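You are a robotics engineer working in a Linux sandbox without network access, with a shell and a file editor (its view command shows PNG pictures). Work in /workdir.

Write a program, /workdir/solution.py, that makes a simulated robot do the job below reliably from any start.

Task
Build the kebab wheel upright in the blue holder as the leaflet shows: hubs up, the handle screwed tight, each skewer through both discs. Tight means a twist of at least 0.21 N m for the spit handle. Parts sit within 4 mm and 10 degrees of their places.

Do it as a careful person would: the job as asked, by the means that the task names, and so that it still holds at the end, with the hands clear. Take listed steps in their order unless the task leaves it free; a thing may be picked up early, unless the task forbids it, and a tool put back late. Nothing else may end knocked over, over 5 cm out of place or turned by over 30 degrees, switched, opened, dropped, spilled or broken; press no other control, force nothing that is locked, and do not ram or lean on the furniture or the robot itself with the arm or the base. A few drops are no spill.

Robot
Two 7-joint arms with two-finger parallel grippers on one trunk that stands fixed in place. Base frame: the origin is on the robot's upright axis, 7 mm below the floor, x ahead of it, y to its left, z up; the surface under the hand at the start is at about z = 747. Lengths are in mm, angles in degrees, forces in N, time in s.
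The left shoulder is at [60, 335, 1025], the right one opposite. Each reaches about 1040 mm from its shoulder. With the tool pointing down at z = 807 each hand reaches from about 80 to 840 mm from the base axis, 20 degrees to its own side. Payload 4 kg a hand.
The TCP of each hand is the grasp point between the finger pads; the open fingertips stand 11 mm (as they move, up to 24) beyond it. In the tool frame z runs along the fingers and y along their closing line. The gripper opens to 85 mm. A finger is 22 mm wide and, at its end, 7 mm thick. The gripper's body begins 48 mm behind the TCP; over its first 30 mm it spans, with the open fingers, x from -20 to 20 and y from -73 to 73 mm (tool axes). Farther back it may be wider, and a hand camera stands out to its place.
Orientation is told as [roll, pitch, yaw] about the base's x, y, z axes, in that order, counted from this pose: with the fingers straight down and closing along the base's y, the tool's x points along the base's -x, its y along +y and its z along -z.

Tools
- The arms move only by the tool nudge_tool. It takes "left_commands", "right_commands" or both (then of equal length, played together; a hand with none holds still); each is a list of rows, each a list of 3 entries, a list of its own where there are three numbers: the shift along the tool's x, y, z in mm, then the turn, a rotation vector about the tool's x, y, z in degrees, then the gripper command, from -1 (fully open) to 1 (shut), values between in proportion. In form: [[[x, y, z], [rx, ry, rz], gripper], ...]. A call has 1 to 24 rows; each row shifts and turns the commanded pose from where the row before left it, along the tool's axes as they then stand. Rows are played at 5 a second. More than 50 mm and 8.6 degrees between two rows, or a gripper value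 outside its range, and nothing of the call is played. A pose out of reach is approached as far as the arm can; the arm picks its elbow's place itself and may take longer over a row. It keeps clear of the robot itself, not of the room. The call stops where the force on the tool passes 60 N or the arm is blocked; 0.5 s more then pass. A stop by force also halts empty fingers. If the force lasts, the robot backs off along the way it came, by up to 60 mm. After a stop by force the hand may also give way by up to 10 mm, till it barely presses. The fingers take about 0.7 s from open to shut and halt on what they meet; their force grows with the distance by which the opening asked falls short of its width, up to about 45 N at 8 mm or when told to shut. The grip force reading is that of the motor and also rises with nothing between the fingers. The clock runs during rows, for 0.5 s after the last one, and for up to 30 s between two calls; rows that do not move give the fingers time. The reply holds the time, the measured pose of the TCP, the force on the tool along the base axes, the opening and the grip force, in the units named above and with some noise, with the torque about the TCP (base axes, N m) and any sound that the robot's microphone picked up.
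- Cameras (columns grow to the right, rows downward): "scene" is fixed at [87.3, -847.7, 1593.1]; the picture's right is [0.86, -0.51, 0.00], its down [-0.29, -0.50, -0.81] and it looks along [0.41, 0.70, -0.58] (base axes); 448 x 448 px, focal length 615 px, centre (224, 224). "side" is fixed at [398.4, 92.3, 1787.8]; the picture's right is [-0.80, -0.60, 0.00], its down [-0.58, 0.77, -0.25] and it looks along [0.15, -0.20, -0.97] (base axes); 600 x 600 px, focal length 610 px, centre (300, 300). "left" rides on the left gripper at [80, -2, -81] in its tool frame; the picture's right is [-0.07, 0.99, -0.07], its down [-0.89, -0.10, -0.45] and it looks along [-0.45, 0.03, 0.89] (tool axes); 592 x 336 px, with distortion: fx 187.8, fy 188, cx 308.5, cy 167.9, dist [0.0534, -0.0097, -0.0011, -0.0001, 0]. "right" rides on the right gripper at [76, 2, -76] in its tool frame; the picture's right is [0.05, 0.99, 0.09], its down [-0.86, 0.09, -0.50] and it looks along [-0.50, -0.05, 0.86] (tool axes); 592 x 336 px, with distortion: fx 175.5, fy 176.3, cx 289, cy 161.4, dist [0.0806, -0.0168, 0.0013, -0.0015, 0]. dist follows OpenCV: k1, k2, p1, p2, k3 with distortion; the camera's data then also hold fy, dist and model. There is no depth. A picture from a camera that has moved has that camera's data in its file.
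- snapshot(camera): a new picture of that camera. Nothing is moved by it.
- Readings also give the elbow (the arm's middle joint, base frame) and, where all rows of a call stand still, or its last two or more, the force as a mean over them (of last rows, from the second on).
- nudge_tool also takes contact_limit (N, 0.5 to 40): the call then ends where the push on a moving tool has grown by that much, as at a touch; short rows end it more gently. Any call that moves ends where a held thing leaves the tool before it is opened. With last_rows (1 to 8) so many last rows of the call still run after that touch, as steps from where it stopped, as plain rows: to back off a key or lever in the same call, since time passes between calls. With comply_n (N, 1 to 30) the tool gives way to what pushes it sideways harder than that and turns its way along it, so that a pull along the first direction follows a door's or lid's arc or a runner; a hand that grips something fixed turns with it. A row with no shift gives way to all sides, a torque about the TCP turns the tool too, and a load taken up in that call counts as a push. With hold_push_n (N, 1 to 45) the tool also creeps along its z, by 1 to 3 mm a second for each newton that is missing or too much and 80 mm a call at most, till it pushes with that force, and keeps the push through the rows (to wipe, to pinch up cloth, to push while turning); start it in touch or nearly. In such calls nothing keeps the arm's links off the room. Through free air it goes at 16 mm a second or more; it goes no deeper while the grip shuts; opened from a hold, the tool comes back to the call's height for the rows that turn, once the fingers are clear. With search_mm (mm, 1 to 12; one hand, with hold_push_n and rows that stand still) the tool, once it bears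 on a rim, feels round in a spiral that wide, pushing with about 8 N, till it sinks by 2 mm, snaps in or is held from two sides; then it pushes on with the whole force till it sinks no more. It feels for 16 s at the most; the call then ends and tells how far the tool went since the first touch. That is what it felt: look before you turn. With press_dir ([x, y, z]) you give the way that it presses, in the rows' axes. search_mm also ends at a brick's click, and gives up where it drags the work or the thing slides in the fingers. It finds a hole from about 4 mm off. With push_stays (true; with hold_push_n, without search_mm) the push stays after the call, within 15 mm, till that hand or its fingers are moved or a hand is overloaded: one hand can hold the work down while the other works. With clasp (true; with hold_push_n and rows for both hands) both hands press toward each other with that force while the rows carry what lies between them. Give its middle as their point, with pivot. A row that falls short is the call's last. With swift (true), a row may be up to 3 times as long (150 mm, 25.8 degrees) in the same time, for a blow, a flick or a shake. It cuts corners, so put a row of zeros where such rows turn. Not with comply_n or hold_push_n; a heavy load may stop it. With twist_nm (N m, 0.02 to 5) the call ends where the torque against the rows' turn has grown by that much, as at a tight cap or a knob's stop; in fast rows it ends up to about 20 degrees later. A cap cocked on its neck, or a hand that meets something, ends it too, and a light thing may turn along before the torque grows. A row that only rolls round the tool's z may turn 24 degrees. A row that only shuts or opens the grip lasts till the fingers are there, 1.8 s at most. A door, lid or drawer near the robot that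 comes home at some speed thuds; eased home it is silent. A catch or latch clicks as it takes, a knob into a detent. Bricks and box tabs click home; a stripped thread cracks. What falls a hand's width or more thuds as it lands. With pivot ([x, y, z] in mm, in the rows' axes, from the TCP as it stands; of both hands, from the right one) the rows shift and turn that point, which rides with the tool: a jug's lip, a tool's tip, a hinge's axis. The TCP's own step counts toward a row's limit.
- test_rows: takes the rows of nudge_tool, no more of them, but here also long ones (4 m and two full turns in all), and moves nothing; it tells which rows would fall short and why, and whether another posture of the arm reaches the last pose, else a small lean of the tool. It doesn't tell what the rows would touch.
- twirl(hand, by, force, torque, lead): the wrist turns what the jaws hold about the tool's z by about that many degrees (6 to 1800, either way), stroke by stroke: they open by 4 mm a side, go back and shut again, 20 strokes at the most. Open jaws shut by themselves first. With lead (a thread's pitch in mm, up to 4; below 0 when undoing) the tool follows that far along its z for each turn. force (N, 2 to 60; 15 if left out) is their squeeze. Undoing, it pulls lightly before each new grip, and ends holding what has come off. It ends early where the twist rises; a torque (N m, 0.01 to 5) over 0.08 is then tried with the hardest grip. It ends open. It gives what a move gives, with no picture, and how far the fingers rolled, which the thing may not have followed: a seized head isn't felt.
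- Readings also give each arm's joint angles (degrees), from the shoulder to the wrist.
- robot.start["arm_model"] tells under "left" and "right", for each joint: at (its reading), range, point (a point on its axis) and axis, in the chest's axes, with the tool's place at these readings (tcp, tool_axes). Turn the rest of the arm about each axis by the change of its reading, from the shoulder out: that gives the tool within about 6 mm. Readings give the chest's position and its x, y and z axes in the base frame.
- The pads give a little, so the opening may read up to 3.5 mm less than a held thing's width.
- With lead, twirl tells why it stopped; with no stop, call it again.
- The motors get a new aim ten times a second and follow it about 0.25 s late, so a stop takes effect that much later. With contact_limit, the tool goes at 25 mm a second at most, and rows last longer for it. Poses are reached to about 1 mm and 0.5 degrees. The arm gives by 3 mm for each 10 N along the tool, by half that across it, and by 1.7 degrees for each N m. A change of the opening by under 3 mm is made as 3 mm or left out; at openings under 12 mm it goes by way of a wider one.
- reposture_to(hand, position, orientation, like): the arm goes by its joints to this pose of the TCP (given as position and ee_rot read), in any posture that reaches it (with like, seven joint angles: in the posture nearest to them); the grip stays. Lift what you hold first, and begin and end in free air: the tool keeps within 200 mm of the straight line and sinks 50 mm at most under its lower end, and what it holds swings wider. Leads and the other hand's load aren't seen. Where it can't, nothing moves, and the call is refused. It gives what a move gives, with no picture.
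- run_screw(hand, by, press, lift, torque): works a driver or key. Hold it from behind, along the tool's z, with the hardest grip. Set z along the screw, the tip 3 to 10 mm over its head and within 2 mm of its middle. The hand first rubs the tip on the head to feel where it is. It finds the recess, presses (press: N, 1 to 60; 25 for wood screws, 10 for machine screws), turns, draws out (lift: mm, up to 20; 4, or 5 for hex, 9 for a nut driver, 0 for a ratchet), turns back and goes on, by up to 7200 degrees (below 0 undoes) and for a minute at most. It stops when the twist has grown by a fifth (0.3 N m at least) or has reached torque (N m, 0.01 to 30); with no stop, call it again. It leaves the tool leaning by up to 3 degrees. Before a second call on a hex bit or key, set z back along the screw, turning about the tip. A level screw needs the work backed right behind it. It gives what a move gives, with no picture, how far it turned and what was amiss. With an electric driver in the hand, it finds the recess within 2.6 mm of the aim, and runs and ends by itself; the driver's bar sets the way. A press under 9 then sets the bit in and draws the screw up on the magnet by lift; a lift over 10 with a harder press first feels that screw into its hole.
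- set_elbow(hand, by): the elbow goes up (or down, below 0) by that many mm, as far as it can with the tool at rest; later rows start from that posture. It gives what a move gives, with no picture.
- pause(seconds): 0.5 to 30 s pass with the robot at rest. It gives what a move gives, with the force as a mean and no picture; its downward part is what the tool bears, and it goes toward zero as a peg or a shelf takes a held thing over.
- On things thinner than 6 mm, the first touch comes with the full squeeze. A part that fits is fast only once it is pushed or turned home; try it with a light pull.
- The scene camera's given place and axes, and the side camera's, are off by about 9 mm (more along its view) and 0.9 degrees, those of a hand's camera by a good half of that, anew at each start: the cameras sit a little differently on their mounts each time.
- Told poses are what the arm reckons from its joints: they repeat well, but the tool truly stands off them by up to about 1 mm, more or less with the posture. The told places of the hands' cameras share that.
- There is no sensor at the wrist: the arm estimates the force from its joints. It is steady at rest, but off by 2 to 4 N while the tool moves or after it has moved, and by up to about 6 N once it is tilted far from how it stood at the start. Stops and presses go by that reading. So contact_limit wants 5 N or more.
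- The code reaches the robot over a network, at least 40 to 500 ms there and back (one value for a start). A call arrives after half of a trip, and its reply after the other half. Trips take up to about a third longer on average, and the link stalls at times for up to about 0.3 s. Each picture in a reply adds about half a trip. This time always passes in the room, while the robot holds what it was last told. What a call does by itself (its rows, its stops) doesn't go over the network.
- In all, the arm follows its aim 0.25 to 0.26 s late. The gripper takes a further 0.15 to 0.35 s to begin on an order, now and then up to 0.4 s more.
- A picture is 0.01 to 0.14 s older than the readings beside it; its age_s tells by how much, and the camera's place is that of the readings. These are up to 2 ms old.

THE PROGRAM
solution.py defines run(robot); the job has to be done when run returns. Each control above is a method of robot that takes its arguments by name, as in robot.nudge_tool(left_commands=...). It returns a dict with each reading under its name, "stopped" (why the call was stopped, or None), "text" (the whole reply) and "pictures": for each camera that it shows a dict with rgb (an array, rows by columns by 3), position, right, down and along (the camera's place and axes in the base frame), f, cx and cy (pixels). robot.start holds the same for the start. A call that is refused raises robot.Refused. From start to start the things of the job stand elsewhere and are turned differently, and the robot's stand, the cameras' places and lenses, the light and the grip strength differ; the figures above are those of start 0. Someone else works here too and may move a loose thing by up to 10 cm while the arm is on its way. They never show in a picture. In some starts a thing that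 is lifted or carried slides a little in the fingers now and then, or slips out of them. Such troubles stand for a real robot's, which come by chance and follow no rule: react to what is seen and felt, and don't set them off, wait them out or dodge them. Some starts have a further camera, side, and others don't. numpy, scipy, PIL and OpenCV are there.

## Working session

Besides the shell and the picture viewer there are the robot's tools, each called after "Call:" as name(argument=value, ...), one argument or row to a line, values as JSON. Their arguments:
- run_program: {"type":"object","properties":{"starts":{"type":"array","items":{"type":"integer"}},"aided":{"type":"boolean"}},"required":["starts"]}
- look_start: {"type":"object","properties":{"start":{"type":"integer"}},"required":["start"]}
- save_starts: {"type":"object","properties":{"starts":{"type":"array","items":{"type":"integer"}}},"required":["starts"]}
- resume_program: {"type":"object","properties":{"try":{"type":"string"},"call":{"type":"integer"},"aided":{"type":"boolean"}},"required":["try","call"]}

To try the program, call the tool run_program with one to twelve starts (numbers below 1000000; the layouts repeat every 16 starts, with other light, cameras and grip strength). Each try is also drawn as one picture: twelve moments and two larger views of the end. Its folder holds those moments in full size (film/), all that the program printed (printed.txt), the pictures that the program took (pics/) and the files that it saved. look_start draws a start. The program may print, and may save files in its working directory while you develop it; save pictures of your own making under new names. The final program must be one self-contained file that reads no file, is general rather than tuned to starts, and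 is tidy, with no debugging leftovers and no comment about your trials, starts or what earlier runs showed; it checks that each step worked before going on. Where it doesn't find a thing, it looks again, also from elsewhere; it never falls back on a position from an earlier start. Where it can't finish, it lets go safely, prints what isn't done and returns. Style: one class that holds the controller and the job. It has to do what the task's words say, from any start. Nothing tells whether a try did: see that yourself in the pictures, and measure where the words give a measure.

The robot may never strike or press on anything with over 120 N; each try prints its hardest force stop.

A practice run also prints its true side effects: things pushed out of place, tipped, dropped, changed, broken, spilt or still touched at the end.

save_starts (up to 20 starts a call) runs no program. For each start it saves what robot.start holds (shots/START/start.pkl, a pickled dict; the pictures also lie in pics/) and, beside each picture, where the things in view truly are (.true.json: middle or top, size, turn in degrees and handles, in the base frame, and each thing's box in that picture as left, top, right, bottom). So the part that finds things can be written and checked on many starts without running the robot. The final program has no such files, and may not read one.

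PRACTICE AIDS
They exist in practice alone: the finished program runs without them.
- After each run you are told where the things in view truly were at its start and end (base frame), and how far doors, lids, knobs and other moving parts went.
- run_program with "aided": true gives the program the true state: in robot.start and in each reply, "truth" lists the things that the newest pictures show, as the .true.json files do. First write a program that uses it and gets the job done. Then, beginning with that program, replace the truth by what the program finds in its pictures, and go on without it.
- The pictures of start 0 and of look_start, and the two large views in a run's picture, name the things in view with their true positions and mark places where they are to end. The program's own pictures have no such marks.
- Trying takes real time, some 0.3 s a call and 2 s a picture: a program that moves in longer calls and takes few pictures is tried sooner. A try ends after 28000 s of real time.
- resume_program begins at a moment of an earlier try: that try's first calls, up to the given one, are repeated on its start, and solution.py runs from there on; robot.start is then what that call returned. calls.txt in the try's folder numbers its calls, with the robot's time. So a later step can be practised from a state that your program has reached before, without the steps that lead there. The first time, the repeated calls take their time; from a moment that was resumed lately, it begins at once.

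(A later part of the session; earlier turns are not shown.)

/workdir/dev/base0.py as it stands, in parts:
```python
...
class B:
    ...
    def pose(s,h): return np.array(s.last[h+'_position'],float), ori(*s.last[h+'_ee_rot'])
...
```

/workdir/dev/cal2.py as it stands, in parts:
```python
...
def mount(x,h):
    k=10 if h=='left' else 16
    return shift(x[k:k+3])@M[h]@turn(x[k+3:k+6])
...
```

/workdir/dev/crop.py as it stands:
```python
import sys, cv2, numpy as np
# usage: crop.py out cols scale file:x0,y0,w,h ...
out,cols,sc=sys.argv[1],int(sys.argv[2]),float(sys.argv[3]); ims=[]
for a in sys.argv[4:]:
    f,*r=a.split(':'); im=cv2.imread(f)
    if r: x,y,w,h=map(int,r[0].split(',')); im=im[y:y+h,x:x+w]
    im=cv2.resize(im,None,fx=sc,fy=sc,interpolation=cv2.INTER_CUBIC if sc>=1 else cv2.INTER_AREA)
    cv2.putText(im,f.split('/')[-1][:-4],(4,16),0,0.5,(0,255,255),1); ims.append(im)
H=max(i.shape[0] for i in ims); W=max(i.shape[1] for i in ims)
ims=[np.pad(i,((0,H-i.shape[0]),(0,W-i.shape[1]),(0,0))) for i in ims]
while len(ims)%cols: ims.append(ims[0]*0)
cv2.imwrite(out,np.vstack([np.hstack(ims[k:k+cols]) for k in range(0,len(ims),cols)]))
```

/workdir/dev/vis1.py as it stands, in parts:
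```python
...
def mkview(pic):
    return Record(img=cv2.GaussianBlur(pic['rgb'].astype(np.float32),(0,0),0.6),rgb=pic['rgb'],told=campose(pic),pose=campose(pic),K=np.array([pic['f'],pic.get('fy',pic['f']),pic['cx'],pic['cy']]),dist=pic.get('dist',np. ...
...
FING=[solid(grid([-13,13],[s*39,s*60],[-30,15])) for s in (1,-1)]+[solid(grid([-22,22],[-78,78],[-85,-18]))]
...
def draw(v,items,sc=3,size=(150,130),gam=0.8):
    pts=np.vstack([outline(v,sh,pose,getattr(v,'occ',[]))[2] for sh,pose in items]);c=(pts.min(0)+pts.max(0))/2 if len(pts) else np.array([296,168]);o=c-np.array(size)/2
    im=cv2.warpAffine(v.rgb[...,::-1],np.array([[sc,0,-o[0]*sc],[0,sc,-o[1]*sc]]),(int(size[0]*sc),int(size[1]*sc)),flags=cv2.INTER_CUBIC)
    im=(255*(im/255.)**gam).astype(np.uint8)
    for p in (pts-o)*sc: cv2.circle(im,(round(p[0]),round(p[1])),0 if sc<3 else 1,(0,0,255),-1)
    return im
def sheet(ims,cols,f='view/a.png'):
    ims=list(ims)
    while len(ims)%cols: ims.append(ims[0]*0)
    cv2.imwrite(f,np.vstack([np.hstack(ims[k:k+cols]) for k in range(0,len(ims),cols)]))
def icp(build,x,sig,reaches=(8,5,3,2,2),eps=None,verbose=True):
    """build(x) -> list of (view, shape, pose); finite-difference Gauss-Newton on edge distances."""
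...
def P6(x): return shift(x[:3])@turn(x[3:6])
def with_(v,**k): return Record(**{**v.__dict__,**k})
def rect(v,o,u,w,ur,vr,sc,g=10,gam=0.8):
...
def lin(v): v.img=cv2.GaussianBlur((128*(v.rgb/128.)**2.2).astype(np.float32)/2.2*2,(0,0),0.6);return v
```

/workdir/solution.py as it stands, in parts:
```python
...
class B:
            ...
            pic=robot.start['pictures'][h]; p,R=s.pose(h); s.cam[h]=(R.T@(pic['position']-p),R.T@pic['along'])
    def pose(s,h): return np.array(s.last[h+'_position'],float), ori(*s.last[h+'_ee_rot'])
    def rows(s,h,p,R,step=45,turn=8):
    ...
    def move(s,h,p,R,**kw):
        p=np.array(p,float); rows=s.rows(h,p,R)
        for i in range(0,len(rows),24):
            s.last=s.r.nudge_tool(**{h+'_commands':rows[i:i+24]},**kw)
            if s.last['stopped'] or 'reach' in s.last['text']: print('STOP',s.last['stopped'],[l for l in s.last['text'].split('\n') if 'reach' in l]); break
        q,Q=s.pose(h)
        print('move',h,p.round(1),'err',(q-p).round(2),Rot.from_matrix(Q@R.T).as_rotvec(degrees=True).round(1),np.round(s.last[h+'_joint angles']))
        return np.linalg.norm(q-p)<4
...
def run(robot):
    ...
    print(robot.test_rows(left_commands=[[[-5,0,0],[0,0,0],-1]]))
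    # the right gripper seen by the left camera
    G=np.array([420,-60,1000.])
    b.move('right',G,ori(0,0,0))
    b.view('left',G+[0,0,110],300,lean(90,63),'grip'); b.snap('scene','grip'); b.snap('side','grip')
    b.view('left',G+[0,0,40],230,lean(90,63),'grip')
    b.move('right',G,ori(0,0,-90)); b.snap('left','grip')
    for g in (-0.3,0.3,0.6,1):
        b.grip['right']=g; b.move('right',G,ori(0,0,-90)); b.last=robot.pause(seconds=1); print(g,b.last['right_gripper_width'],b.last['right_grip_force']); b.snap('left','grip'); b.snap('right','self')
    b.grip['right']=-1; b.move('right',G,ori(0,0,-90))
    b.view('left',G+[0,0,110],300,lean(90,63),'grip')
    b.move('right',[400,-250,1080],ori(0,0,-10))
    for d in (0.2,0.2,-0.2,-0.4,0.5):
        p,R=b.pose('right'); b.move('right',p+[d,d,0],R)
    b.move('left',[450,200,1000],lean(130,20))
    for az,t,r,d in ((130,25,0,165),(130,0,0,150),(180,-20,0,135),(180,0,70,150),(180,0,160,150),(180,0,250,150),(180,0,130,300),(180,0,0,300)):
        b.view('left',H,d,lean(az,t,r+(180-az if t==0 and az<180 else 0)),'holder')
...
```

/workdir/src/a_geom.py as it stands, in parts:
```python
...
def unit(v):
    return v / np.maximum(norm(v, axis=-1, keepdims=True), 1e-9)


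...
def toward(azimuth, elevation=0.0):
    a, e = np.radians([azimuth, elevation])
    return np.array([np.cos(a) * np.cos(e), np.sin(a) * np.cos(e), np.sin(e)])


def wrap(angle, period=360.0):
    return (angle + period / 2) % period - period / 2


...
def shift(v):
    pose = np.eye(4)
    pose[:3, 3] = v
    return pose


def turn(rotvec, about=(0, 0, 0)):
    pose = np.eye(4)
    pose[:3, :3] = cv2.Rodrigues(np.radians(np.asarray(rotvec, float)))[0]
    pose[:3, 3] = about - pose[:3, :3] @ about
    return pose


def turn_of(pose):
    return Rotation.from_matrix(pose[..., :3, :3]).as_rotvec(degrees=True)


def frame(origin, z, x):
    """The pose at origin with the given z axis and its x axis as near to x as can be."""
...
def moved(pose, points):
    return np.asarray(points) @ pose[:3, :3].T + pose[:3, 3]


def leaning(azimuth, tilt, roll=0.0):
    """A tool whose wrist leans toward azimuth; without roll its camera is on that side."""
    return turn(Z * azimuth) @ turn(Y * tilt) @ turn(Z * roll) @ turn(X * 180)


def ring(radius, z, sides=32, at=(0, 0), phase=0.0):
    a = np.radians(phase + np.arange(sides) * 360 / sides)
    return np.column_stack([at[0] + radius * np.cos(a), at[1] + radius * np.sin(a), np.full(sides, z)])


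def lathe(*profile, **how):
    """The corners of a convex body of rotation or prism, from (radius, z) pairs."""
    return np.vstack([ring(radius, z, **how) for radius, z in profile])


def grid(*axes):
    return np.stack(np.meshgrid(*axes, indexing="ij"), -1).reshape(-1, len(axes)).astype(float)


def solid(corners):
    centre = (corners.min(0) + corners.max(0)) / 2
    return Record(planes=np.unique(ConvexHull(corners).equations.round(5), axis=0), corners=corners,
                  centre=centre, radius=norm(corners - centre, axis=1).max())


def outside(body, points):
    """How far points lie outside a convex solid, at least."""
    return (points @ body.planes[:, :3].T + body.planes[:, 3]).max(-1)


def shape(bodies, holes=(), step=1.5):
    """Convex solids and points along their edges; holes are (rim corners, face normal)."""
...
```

View /workdir/view/a.png

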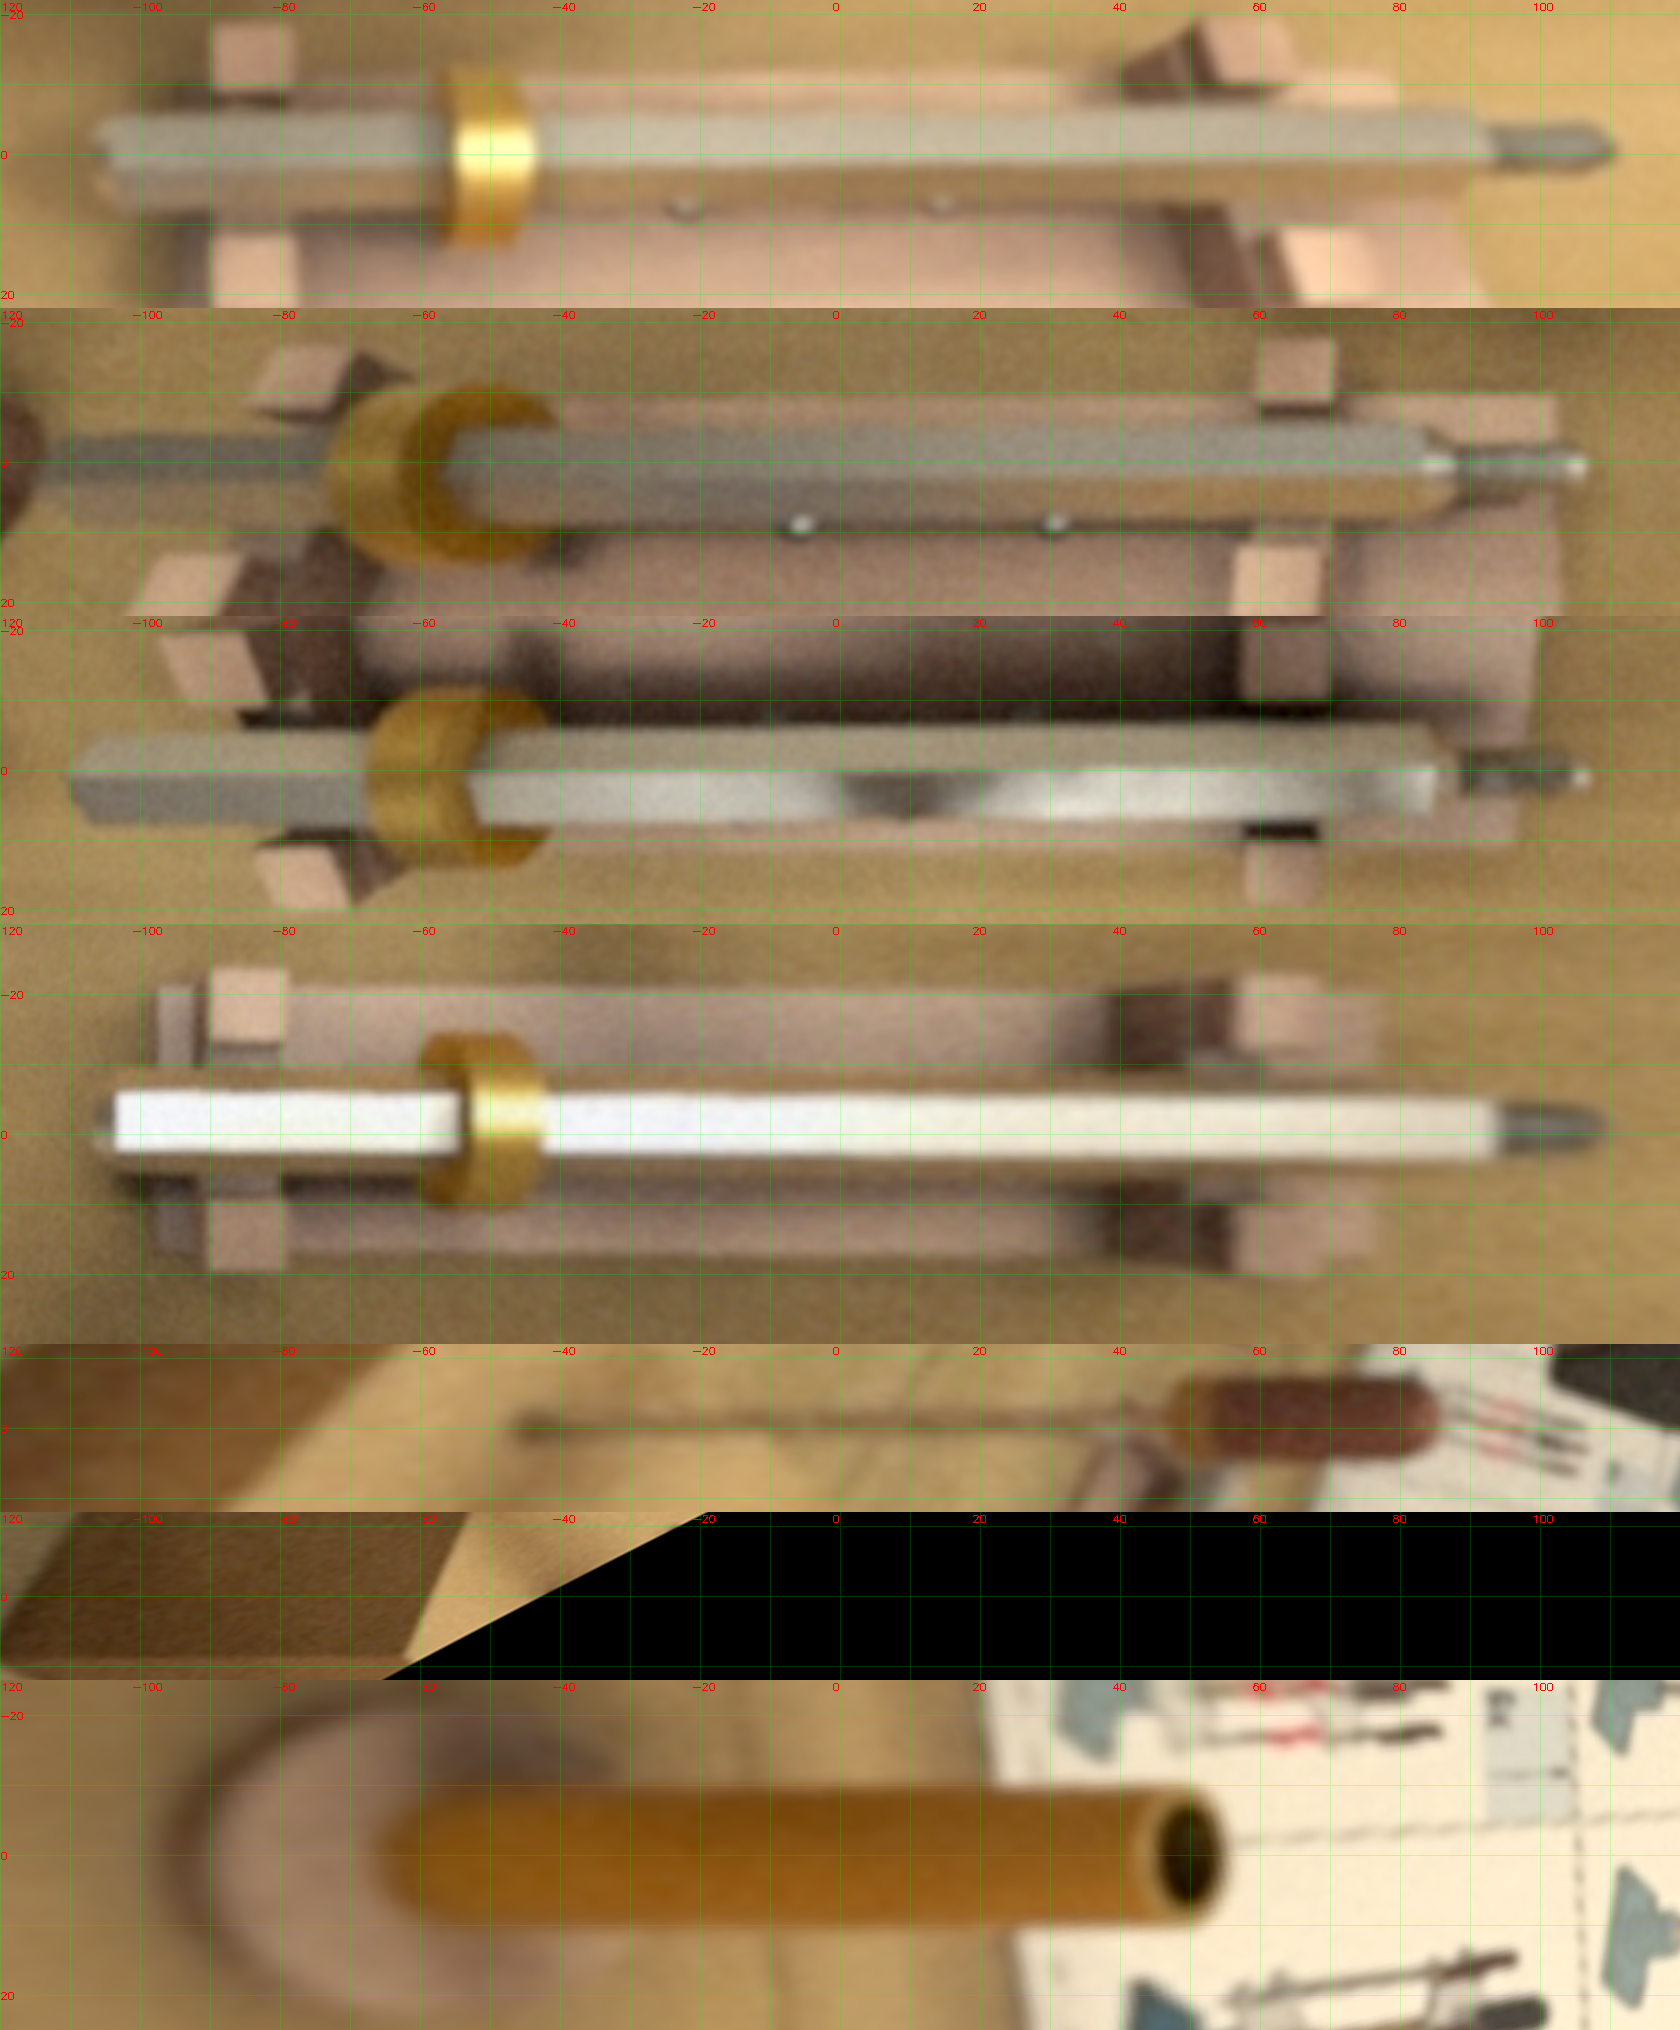

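```bash
cd /workdir; cat > /tmp/a.py <<'E'
exec(open('dev/vis1.py').read())
log=pickle.load(open('runs/004_start1/log.pkl','rb'));c=pickle.load(open('dev/cal2.pkl','rb'));M=c['M']
def V(i):
    d=log[i];v=lin(mkview(d['pictures'][d['cam']]));v.tool=v.told@inv(M[d['cam']]);v.pose=v.tool@c['mount'][d['cam']];v.occ=[(FING,v.tool)];return v
ims=[]
def go(name,ids,mk,g,gs,pose,ps,show,reach=(3,3,2,2)):
    vs=[V(i) for i in ids];n=len(g);mk=lru_cache(50)(mk)
    def build(x): return [(with_(v,pose=shift(x[n+6+3*j:n+9+3*j])@v.pose),mk(*x[:n]),pose@P6(x[n:n+6])) for j,v in enumerate(vs)]
    x,e=icp(build,np.r_[g,np.zeros(6+3*len(vs))],np.r_[gs,ps,[.4]*3*len(vs)],reach,verbose=False)
    print(name,x[:n],x[n:n+6],(pose@P6(x[n:n+6]))[:3,3]);B=build(x)
    ims.extend(draw(B[k][0],[B[k][1:]],sc=sc,size=(450/sc,400/sc)) for k,sc in show)
go('rod',[31,32,33,42,43,44,45,46],lambda R,c0,c1,cr,h1,sr:shape([lathe((4.5,0),(R,2.5),(R,h1),(4.4,195),sides=6),lathe((cr,c0),(cr,c1)),lathe((sr,195),(sr,209),(1.5,212))]),[6.9,50,60,12.5,192,3.8],[1]*6,frame([676,106,765.5],-Y,X),[2,2,2,1,1,.1],[(2,2),(5,2)])
go('sleeve',[31,32,33,21,40,41],lambda R,r:shape([lathe((R,0),(R,100))],[(ring(r,100),Z)]),[10.3,7.8],[1,1],shift([680,171,749]),[2,2,2,1,1,0],[(0,4)])
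go('handle',[14,16,17,26,27,28,29,30,40,41],lambda R,r0,z0,r1,z1,h:shape([lathe((r0,0),(R,z0),(R,z1),(r1,45),sides=8,phase=22.5)],[(ring(h,0,16),-Z)]),[15,12,3,12,42,4],[1]*6,frame([465,126,755],-toward(73),Z)@shift([0,0,-22.5]),[2,2,2,2,2,0],[(0,5),(3,5),(5,5)],(5,4,3,2,2))
go('skewer',[48,49,50,51,6,40],lambda R,r,z0,r1:shape([lathe((R,z0),(R,167),(r1,170)),lathe((r,44),(r,z0),sides=24)]),[6,1.8,135,5],[1]*4,shift([497,-44,747]),[2,2,2,1,1,0],[(3,2.5),(2,4)])
go('rest',[31,32,33,42,43,44,45,46,47],lambda a,b,t,p0,p1,y0,y1,h,w:shape([grid([-a,a],[-b,b],[0,t])]+[grid([s*p0,s*p1],[y-w,y+w],[t,h]) for s in(1,-1) for y in(y0,y1)]),[22,98,6,11,22,85,-63,24,6],[2]*9,shift([676,0,741.5]),[2,3,0,0,0,1],[(5,2),(8,4)],(5,4,3,2))
go('peg',[31,32,33,21,40,41],lambda R,h:shape([lathe((R,0),(R,h))]),[22,8],[2,1],shift([680,171,741.5]),[1,1,0,0,0,0],[])
for ids in ([14,15,16,22,26,27],[35,36,37,38,43,44]):
    vs=[with_(V(i),occ=[([solid(grid([-14,14],[s*50,s*62],[-30,7])) for s in (1,-1)]+[solid(grid([-22,22],[-78,78],[-85,-22]))],V(i).tool)]) for i in ids]
    mk=lru_cache(50)(lambda y,t,w:shape([grid([-w,w],[s*y,s*(y+t)],[-26.5,11]) for s in (1,-1)],step=1))
    build=lambda x:[(v,mk(*x[:3]),v.tool@shift(x[3:6])) for v in vs]
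    x,e=icp(build,[42.6,7,11,0,0,0],[2,2,2,2,2,2],(5,4,3,2,2),verbose=False);print('fing',x)
    B=build(x)[1];im=draw(B[0],[B[1:]],sc=4,size=(225,100),gam=.6);ims+=[im[:,:450],im[:,450:]]
sheet(ims,4)
E
python3 /tmp/a.py
```

```text
rod [  7.22  48.71  57.79  12.83 189.71   3.8 ] [-2.06  1.07 -0.02 -0.09  0.45 -0.  ] [673.94 106.02 766.57]
sleeve [10.37  7.83] [-1.28 -0.2   0.67 -0.25  0.1   0.  ] [678.72 170.8  749.67]
handle [14.55 12.83  4.38 11.52 40.1   4.04] [-0.26  0.85 -0.4   0.22  0.54  0.  ] [470.88 148.15 754.74]
skewer [  6.46   2.1  136.04   4.37] [-1.77 -0.98 -0.4  -0.88  0.32  0.  ] [495.23 -44.98 746.6 ]
rest [ 21.51  96.69   5.79  11.61  21.62  85.39 -62.38  23.82   5.62] [-1.3  -1.42  0.    0.    0.    0.39] [674.7   -1.42 741.5 ]
peg [21.58  7.57] [-1.42 -0.52  0.    0.    0.    0.  ] [678.58 170.48 741.5 ]
fing [43.35  4.85 11.7   1.    0.47  0.52]
fing [42.95  4.79 11.51  1.42  0.04  1.09]
```

View /workdir/view/a.png

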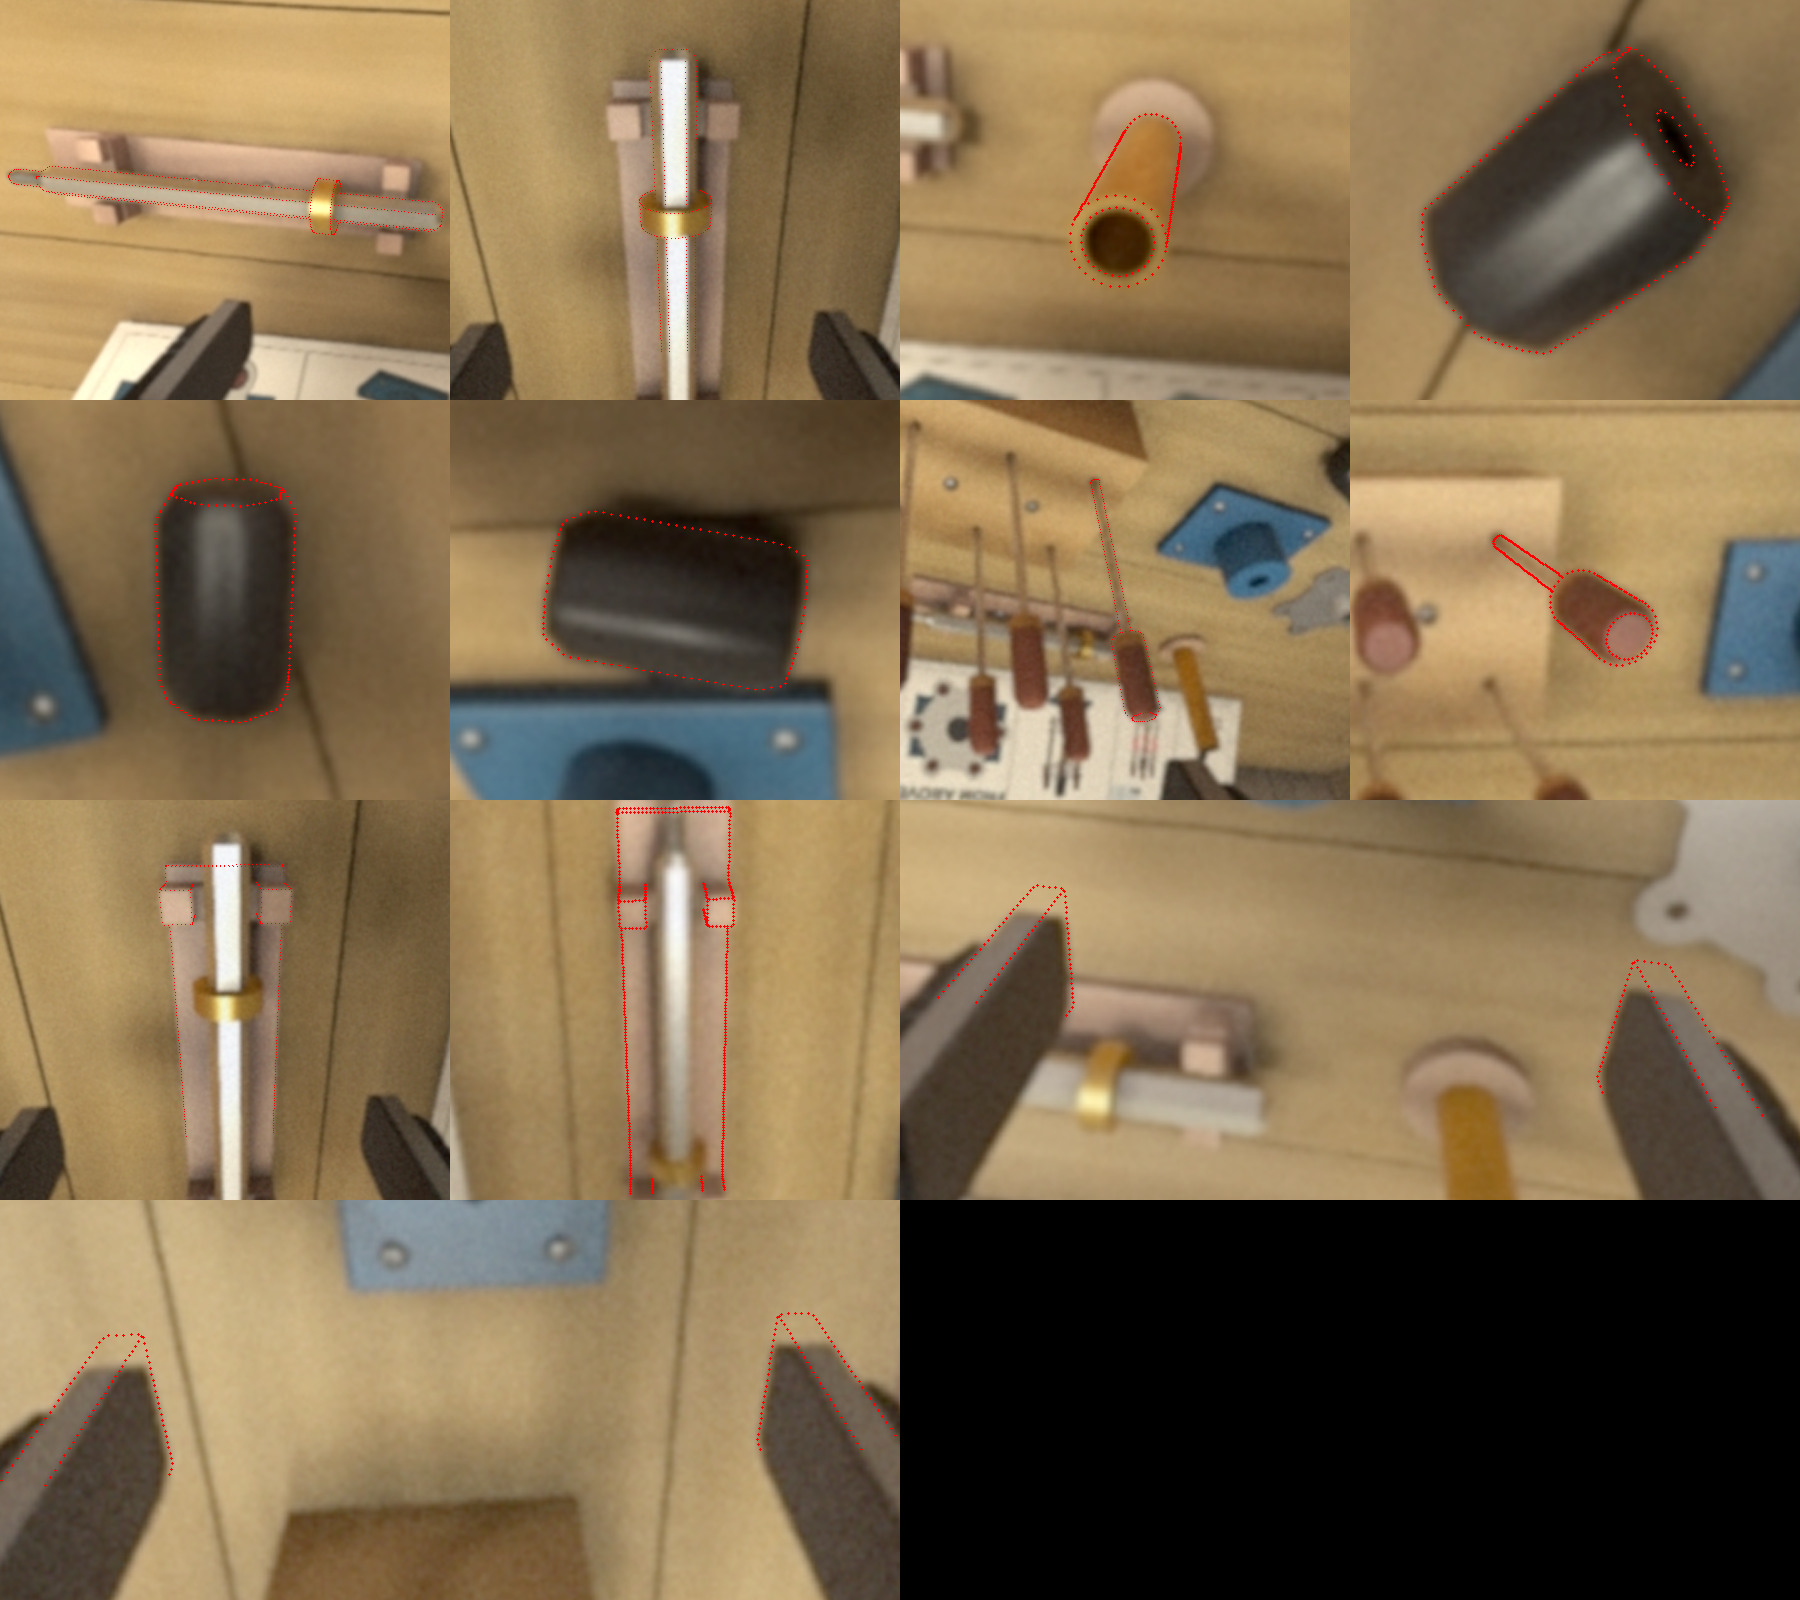

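```bash
cd /workdir; cat > /tmp/a.py <<'E'
exec(open('dev/vis1.py').read())
log=pickle.load(open('runs/004_start1/log.pkl','rb'));c=pickle.load(open('dev/cal2.pkl','rb'));M=c['M']
print([t for t in log[-1]['truth'] if t['name']=='leaflet'], {t['name'] for d in log for t in d['truth']})
def V(i):
    d=log[i];v=lin(mkview(d['pictures'][d['cam']]));v.tool=v.told@inv(M[d['cam']]);v.pose=v.tool@c['mount'][d['cam']];return v
ims=[]
for ids in ([14,15,16,22,26,27],[35,36,37,38,43,44]):
    vs=[with_(V(i),occ=[([solid(grid([-14,14],[s*51,s*62],[-30,4])) for s in (1,-1)]+[solid(grid([-22,22],[-78,78],[-85,-22]))],V(i).tool)]) for i in ids]
    mk=lru_cache(50)(lambda y,t,w,a,b:shape([np.vstack([grid([-w,w],[s*y,s*(y+t)],[-26.5,10.6-b]),grid([a-w,w-a],[s*y,s*(y+t)],[10.6])]) for s in (1,-1)],step=1))
    build=lambda x:[(v,mk(*x[:5]),v.tool@shift(x[5:8])) for v in vs]
    for g in ([42.6,7,11,.3,.3,-3,0,-3],[42.6,7,11,3.5,3.5,0,0,0]):
        x,e=icp(build,g,[.1,2,2,2*(g[3]>1),2*(g[3]>1),3,3,3],(6,5,4,3,2,2),verbose=False);print('fing',x)
        B=build(x)[1];im=draw(B[0],[B[1:]],sc=5,size=(225,80),gam=.6);ims+=[np.hstack([im[:,60:285],im[:,-285:-60]])]
for k in (6,9,15,12):
    s=pickle.load(open(f'shots/{k}/start.pkl','rb'));v=mkview(s['pictures']['left'])
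    ims.append(rect(v,[0,0,744],-Y,-X,(-1100,700),(-1500,100),.25,100))
sheet(ims,4)
E
python3 /tmp/a.py
```

```text
[{'name': 'leaflet', 'centre': [869.0, 123.0, 874.0], 'size': [420.0, 193.0, 265.0], 'yaw': -88.0, 'tilt': 0, 'foot_top_z': [741.0, 1006.0]}] {'leaflet', 'skewer disc', 'gas valve', 'igniter button', 'kebab skewer', 'igniter cell', 'igniter module', 'spit rod', 'spit handle', 'spacer sleeve'}
fing [42.6   8.31 11.32  0.3   0.3  -2.27  0.43 -0.53]
fing [42.6   4.77 13.24  5.07  6.16  0.55  0.45 -0.44]
fing [42.59  8.31 11.24  0.3   0.3  -2.47 -0.02  0.79]
fing [42.6   4.75 13.3   4.95  6.37  0.18  0.06  0.83]
```

View /workdir/view/a.png

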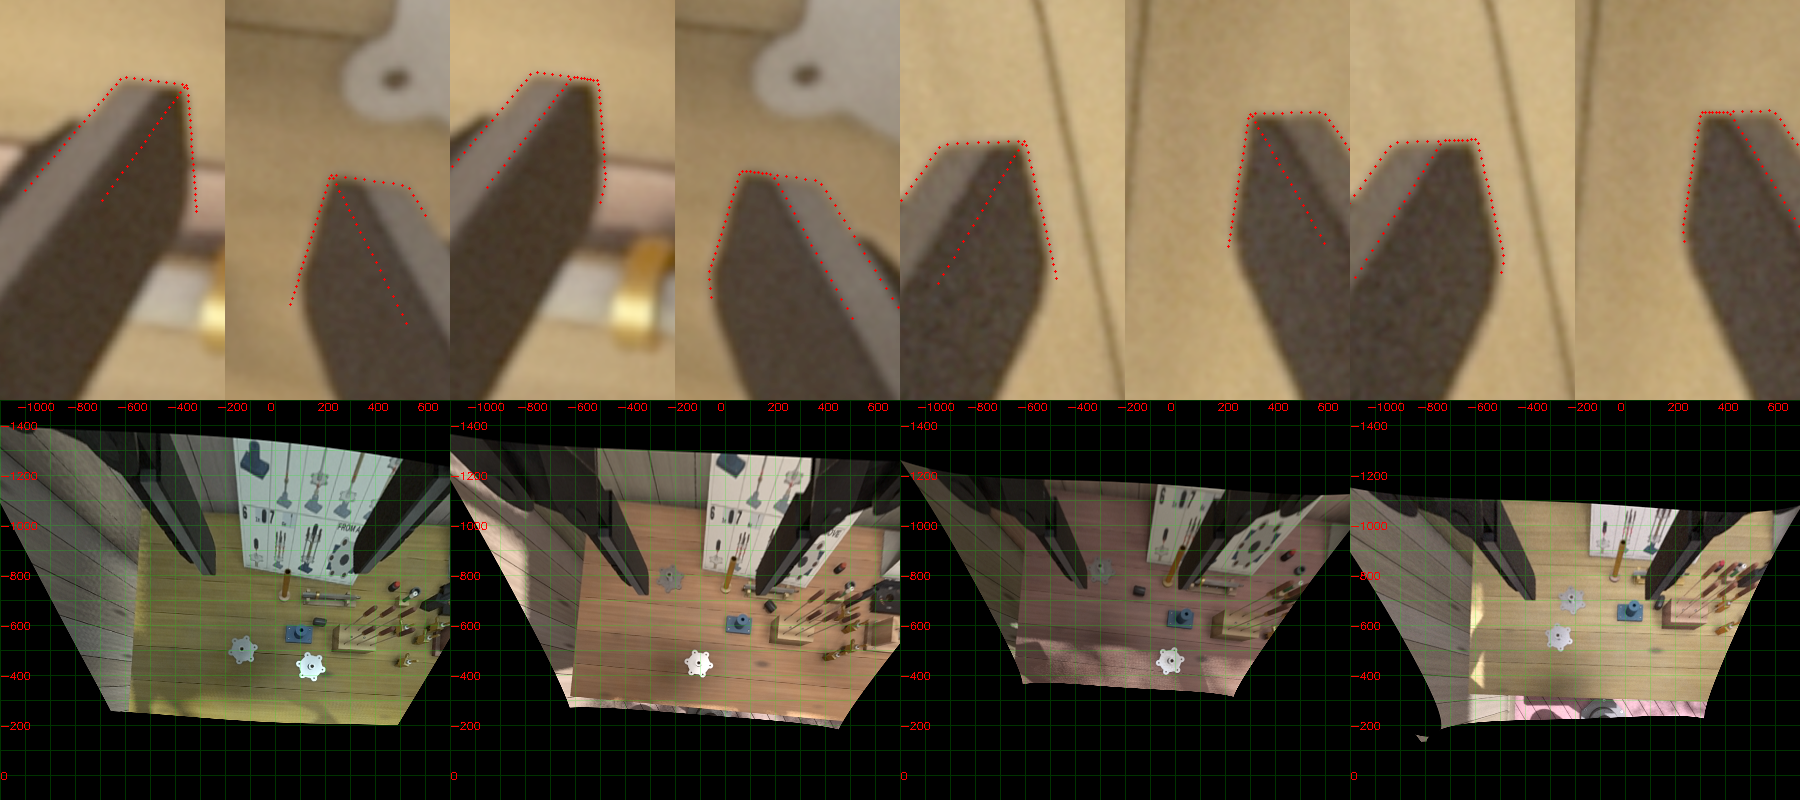

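```bash
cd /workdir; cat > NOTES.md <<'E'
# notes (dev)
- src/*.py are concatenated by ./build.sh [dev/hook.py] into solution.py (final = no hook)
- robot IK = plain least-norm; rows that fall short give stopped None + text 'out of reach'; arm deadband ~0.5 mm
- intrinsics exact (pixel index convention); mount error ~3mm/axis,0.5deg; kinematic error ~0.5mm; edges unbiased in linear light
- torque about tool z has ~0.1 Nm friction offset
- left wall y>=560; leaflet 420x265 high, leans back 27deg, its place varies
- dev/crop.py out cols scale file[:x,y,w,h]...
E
cat > src/b_things.py <<'E'


# ---------------------------------------------------------------- the things

HOLE_CIRCLE = [46 * toward(60 * i) for i in range(6)]
SOCKET_MOUTH, SOCKET_FLOOR = 46.0, 9.0
COLLAR_TOP, PLATE = 58.0, 2.5
SKEWER_SHAFT = 135.0


def kind(name, bodies, holes=(), step=1.5, period=0, **facts):
    """A sort of thing. Its z axis runs from its foot to its top; it repeats every period degrees."""
    return Record(name=name, period=period, length=max(corners[:, 2].max() for corners in bodies),
                  **vars(shape(bodies, holes, step)), **facts)


def turned(pose, end, step):
    return [turn(Z * yaw) @ pose for yaw in np.arange(0, end, step)]


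def lying(height, middle, slope=0.0):
    return frame(Z * height, toward(0, slope), Y) @ shift(-Z * middle)


HOLDER = kind(
    "holder", [grid([-50, 50], [-32, 32], [0, 9]), lathe((20, 9), (20, SOCKET_MOUTH))],
    [(ring(7.5, SOCKET_MOUTH, 6), Z), (ring(20.1, 9), Z)], period=180,
    colour="blue", spots=grid([-40, 40], [-15, 15], [9]), rests=turned(np.eye(4), 180, 10))
ROD = kind(
    "spit rod", [lathe((4.6, 0), (7, 2.5), (7, 190.5), (4.4, 194.5), sides=6),
                 lathe((12.8, 49), (12.8, COLLAR_TOP)), lathe((3.8, 194.5), (3.8, 209), (1.8, 212), sides=16)],
    period=60, colour="brass", spots=grid([-6, 6], [-4, 4], [53.5]), width=12,
    rests=turned(lying(24.5, 106), 360, 4))
DISC = kind(
    "skewer disc", [lathe((43.1, 0), (43.1, PLATE), sides=48), lathe((12, PLATE), (12, 19))]
    + [lathe((11.5, 0), (11.5, PLATE), sides=24, at=at) for at in HOLE_CIRCLE],
    [(ring(7.5, 19, 6), Z), (ring(7.5, 0, 6), -Z)]
    + [(ring(3.45, z, 14, at), face) for at in HOLE_CIRCLE for z, face in ((PLATE, Z), (0, -Z))],
    period=60, colour="steel", spots=ring(30, PLATE, 8), width=24, rests=turned(np.eye(4), 60, 7.5))
SLEEVE = kind(
    "spacer sleeve", [lathe((10.4, 0), (10.4, 100))], [(ring(7.8, 100), Z), (ring(7.8, 0), -Z)],
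    colour="brass", spots=grid([0], [0], range(10, 91, 20)), width=21, rests=[shift(Z * 8)])
HANDLE = kind(
    "spit handle", [lathe((12.8, 0), (14.7, 4), (14.7, 40.5), (11.6, 45), sides=8, phase=22.5)], period=45,
    colour="black", spots=grid([-6, 6], [0], [8, 22, 36]), width=27, rests=turned(lying(13.7, 22.5), 180, 15))
SKEWER = kind(
    "kebab skewer", [lathe((6.4, SKEWER_SHAFT), (6.4, 167), (4.6, 170), sides=24),
                     lathe((0.5, 0), (2, 7), (2, SKEWER_SHAFT), sides=12)],
    colour="maroon", spots=grid([0], [0], [146, 154, 162]), width=13, rests=[shift(Z * 6)])
BLOCK = kind("skewer block", [grid([-65, 65], [-43, 43], [0, 50.5])], step=3, period=180, colour=None)
CRADLE = kind(
    "rod rest", [grid([-97, 97], [-21.6, 21.6], [0, 6])]
    + [grid([x - 5.8, x + 5.8], [side * 11.6, side * 21.6], [6, 24]) for x in (-85.4, 62.4) for side in (1, -1)],
    step=2, period=360, colour=None)
PEG = kind("sleeve peg", [lathe((21.7, 0), (21.7, 8)), lathe((6, 8), (6, 50))], colour=None)
LEAFLET = kind(
    "leaflet", [np.vstack([grid([0, 190], [-210, 210], [0]), grid([134], [-210, 210], [265])])], step=6,
    period=360, colour="steel", spots=moved(turn(Y * 26.8), grid([0], range(-190, 191, 76), [10, 60, 150])),
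    rests=turned(turn(Z * -20), 41, 2))
E
cat > src/c_arm.py <<'E'


# ---------------------------------------------------------------- the arms

WRIST, UPPER_ARM, FOREARM = 309.3, 421.0, 314.5
STRETCH, FOLD = 722.0, 290.0
FULLY_OPEN = 85.0


def fingertip(opening):
    """How far the fingertips stand beyond the TCP."""
    return np.sqrt(57.15 ** 2 - (opening / 2 - 5.2) ** 2) - 32.7


@lru_cache(None)
def gripper(opening):
    """The hand in its tool frame: convex solids, and balls that cover them."""
    y, tip = opening / 2, fingertip(opening)
    pad = grid([-11, 11], [y, y + 7.5], [tip - 38, tip])
    back = np.vstack([grid([-11, 11], [y + 7, y + 14], [tip - 38, tip - 12]), grid([-11, 11], [y + 7], [tip - 5])])
    links = np.vstack([grid([-14, 14], [y, y + 16], [tip - 37]), grid([-14, 14], [y + 33], [tip - 45]),
                       grid([-20, 20], [y - 1, y + 14], [tip - 46]), grid([-20, 20], [5, 20], [-85]),
                       grid([-14, 14], [45, 66 + y / 6], [tip - 90, tip - 103])])
    bodies = [(corners * [1, side, 1], spacing, radius) for side in (1, -1)
              for corners, spacing, radius in ((pad, 7.6, 0), (back, 9, 1), (links, 14, 3))]
    bodies += [(grid([-21, 21], [-43, 43], [-100, -48]), 13, 2), (grid([38, 110], [-27, 27], [-125, -72]), 18, 4),
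               (grid([-58, -30], [-24, 24], [-125, -80]), 18, 4), (grid([30, 88], [-50, 50], [-178, -143]), 20, 5)]
    solids, balls = [], [[0, 0, z, 41] for z in range(-115, -300, -25)] + [[0, 0, -95, 36]]
    for corners, spacing, radius in bodies:
        solids.append(solid(corners))
        inner = grid(*(np.linspace(a, b, int(np.ceil((b - a) / spacing)) + 1)
                       for a, b in zip(corners.min(0), corners.max(0))))
        depth = -outside(solids[-1], inner)
        skin = np.unique(np.vstack([corners, inner[(depth > -3) & (depth < 0.6 * spacing)]]), axis=0)
        balls += np.column_stack([skin, np.full(len(skin), radius)]).tolist()
    solids.append(solid(lathe((41, -85), (45, -350), sides=10)))
    return Record(solids=solids, balls=np.array(balls))


OPEN_PADS = kind("finger pads", [grid([-11, 11], [side * 41.4, side * 49.4], [-18, 8]) for side in (1, -1)], step=1,
                 colour=None)


def linkage(model, chest):
    """The arm's joints in the base frame."""
    axes = unit(np.array(model["axis"])) @ chest[:3, :3].T
    x, _, z = model["tool_axes"]
    points = moved(chest, model["point"])
    return Record(axes=axes, points=points, at=np.array(model["at"]), limits=np.array(model["range"]).T,
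                  tool=chest @ frame(model["tcp"], z, x), shoulder=points[1])


def forward(links, joints):
    """The tool's pose, and each joint's place and axis, at these joint angles."""
    pose, points, axes = np.eye(4), [], []
    for axis, point, angle in zip(links.axes, links.points, joints - links.at):
        points.append(pose[:3, :3] @ point + pose[:3, 3])
        axes.append(pose[:3, :3] @ axis)
        pose = pose @ turn(axis * angle, point)
    return pose @ links.tool, np.array(points), np.array(axes)


def postures(links, joints, path):
    """The joint angles that the arm goes through along a path, or None if it would fall short."""
    low, high = links.limits + [[4], [-4]]
    low, high, result = np.minimum(low, joints), np.maximum(high, joints), []
    for goal in path:
        for _ in range(7):
            pose, points, axes = forward(links, joints)
            error = np.r_[(goal[:3, 3] - pose[:3, 3]) / 500, cv2.Rodrigues(goal[:3, :3] @ pose[:3, :3].T)[0][:, 0]]
            if norm(error) < 0.003:
                break
            slopes = np.vstack([np.cross(axes, pose[:3, 3] - points).T / 500, axes.T])
            for _ in range(3):
                step = np.degrees(slopes.T @ np.linalg.solve(slopes @ slopes.T + 1e-4 * np.eye(6), error))
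                stuck = (joints + step < low) | (joints + step > high)
                if not stuck.any():
                    break
                slopes[:, stuck] = 0
            joints = np.clip(joints + step / max(1, abs(step).max() / 12), low, high)
        else:
            return None
        result.append(joints)
    return result


def wrist_of(pose):
    return pose[..., :3, 3] - WRIST * pose[..., :3, 2]


def strain(links, poses):
    """How awkward tool poses are with the elbow up: 0 is easy, infinite is out of reach."""
    span = wrist_of(poses) - links.shoulder
    length, ahead = norm(span, axis=-1), unit(span)
    reach = (UPPER_ARM ** 2 - FOREARM ** 2 + length ** 2) / (2 * length)
    rise = np.sqrt(np.maximum(UPPER_ARM ** 2 - reach ** 2, 0))
    forearm = unit(span - reach[..., None] * ahead - rise[..., None] * unit(Z - ahead[..., 2:] * ahead))
    bend = np.degrees(np.arccos(np.clip((forearm * poses[..., :3, 2]).sum(-1), -1, 1)))
    cost = (np.maximum(length - 670, 0) / 40) ** 2 + (np.maximum(370 - length, 0) / 60) ** 2 \
        + (np.maximum(bend - 90, 0) / 15) ** 2
    return np.where((length > STRETCH) | (length < FOLD) | (bend > 110), np.inf, cost)


def glide(start, goal, long_way=False, stride=24.0, swing=7.0):
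    """Poses from start to goal: the TCP on a straight line, the roll either way round."""
    change = inv(start) @ goal
    x, y, z, w = Rotation.from_matrix(change[:3, :3]).as_quat()
    roll = wrap(2 * np.degrees(np.arctan2(z, w)))
    tilt = turn_of(change @ turn(-Z * roll))
    roll -= long_way * np.copysign(360, roll)
    count = int(max(norm(change[:3, 3]) / stride, np.hypot(norm(tilt) * 1.4, roll) / swing)) + 1
    return [start @ shift(change[:3, 3] * u) @ turn(tilt * u) @ turn(Z * roll * u)
            for u in np.arange(1, count + 1) / count]


def clearance(balls, things):
    """The least gap between each set of balls (x, y, z, radius) and the things, up to 40 mm."""
    flat = balls.reshape(-1, 4)
    gaps = np.full(len(flat), 40.0)
    for thing in things:
        centres = np.array([body.centre for body in thing.kind.solids])
        size = max(norm(body.centre - centres[0]) + body.radius for body in thing.kind.solids)
        offset = flat[:, :3] - moved(thing.pose, centres[0])
        near = np.flatnonzero(np.einsum("ij,ij->i", offset, offset) < (size + flat[:, 3] + 40) ** 2)
        local = moved(inv(thing.pose), flat[near, :3])
        for body in thing.kind.solids if len(near) else ():
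            gap = norm(local - body.centre, axis=1) - body.radius
            close = gap - flat[near, 3] < 25
            gap[close] = np.maximum(gap[close], outside(body, local[close]))
            gaps[near] = np.minimum(gaps[near], gap - flat[near, 3])
    return gaps.reshape(balls.shape[:-1]).min(-1)


def carried(poses, balls):
    """Balls given in the tool frame, at each of the poses."""
    poses = np.asarray(poses)
    centres = balls[:, :3] @ poses[:, :3, :3].transpose(0, 2, 1) + poses[:, None, :3, 3]
    return np.concatenate([centres, np.broadcast_to(balls[:, 3:], (len(poses), len(balls), 1))], -1)
E
cat > src/d_vision.py <<'E'


# ---------------------------------------------------------------- vision

QUARTER_TURN = np.array([[0, 1], [-1, 0]])
DIRECTIONS = 8


def lens(picture):
    return np.array([[picture["f"], 0, picture["cx"]], [0, picture.get("fy", picture["f"]), picture["cy"]], [0, 0, 1]])


def view_of(picture, arm, stances):
    """A hand camera's picture without distortion, with where both hands stood."""
    matrix, size = lens(picture), picture["rgb"].shape[1::-1]
    source = cv2.initUndistortRectifyMap(matrix, np.array(picture.get("dist", np.zeros(5)), float), None, matrix,
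                                         size, cv2.CV_32FC2)[0]
    rgb = cv2.remap(picture["rgb"], source, None, cv2.INTER_CUBIC, borderMode=cv2.BORDER_REPLICATE)
    framed = np.pad(((source > 3) & (source < np.array(size) - 4)).all(2)[3:-3, 3:-3], 3)
    return Record(rgb=rgb, framed=framed, lens=matrix, hand=arm.name, mount=arm.mount, stances=stances, maps={})


def camera(view):
    return view.stances[view.hand].pose @ view.mount.pose


def placed(view, thing):
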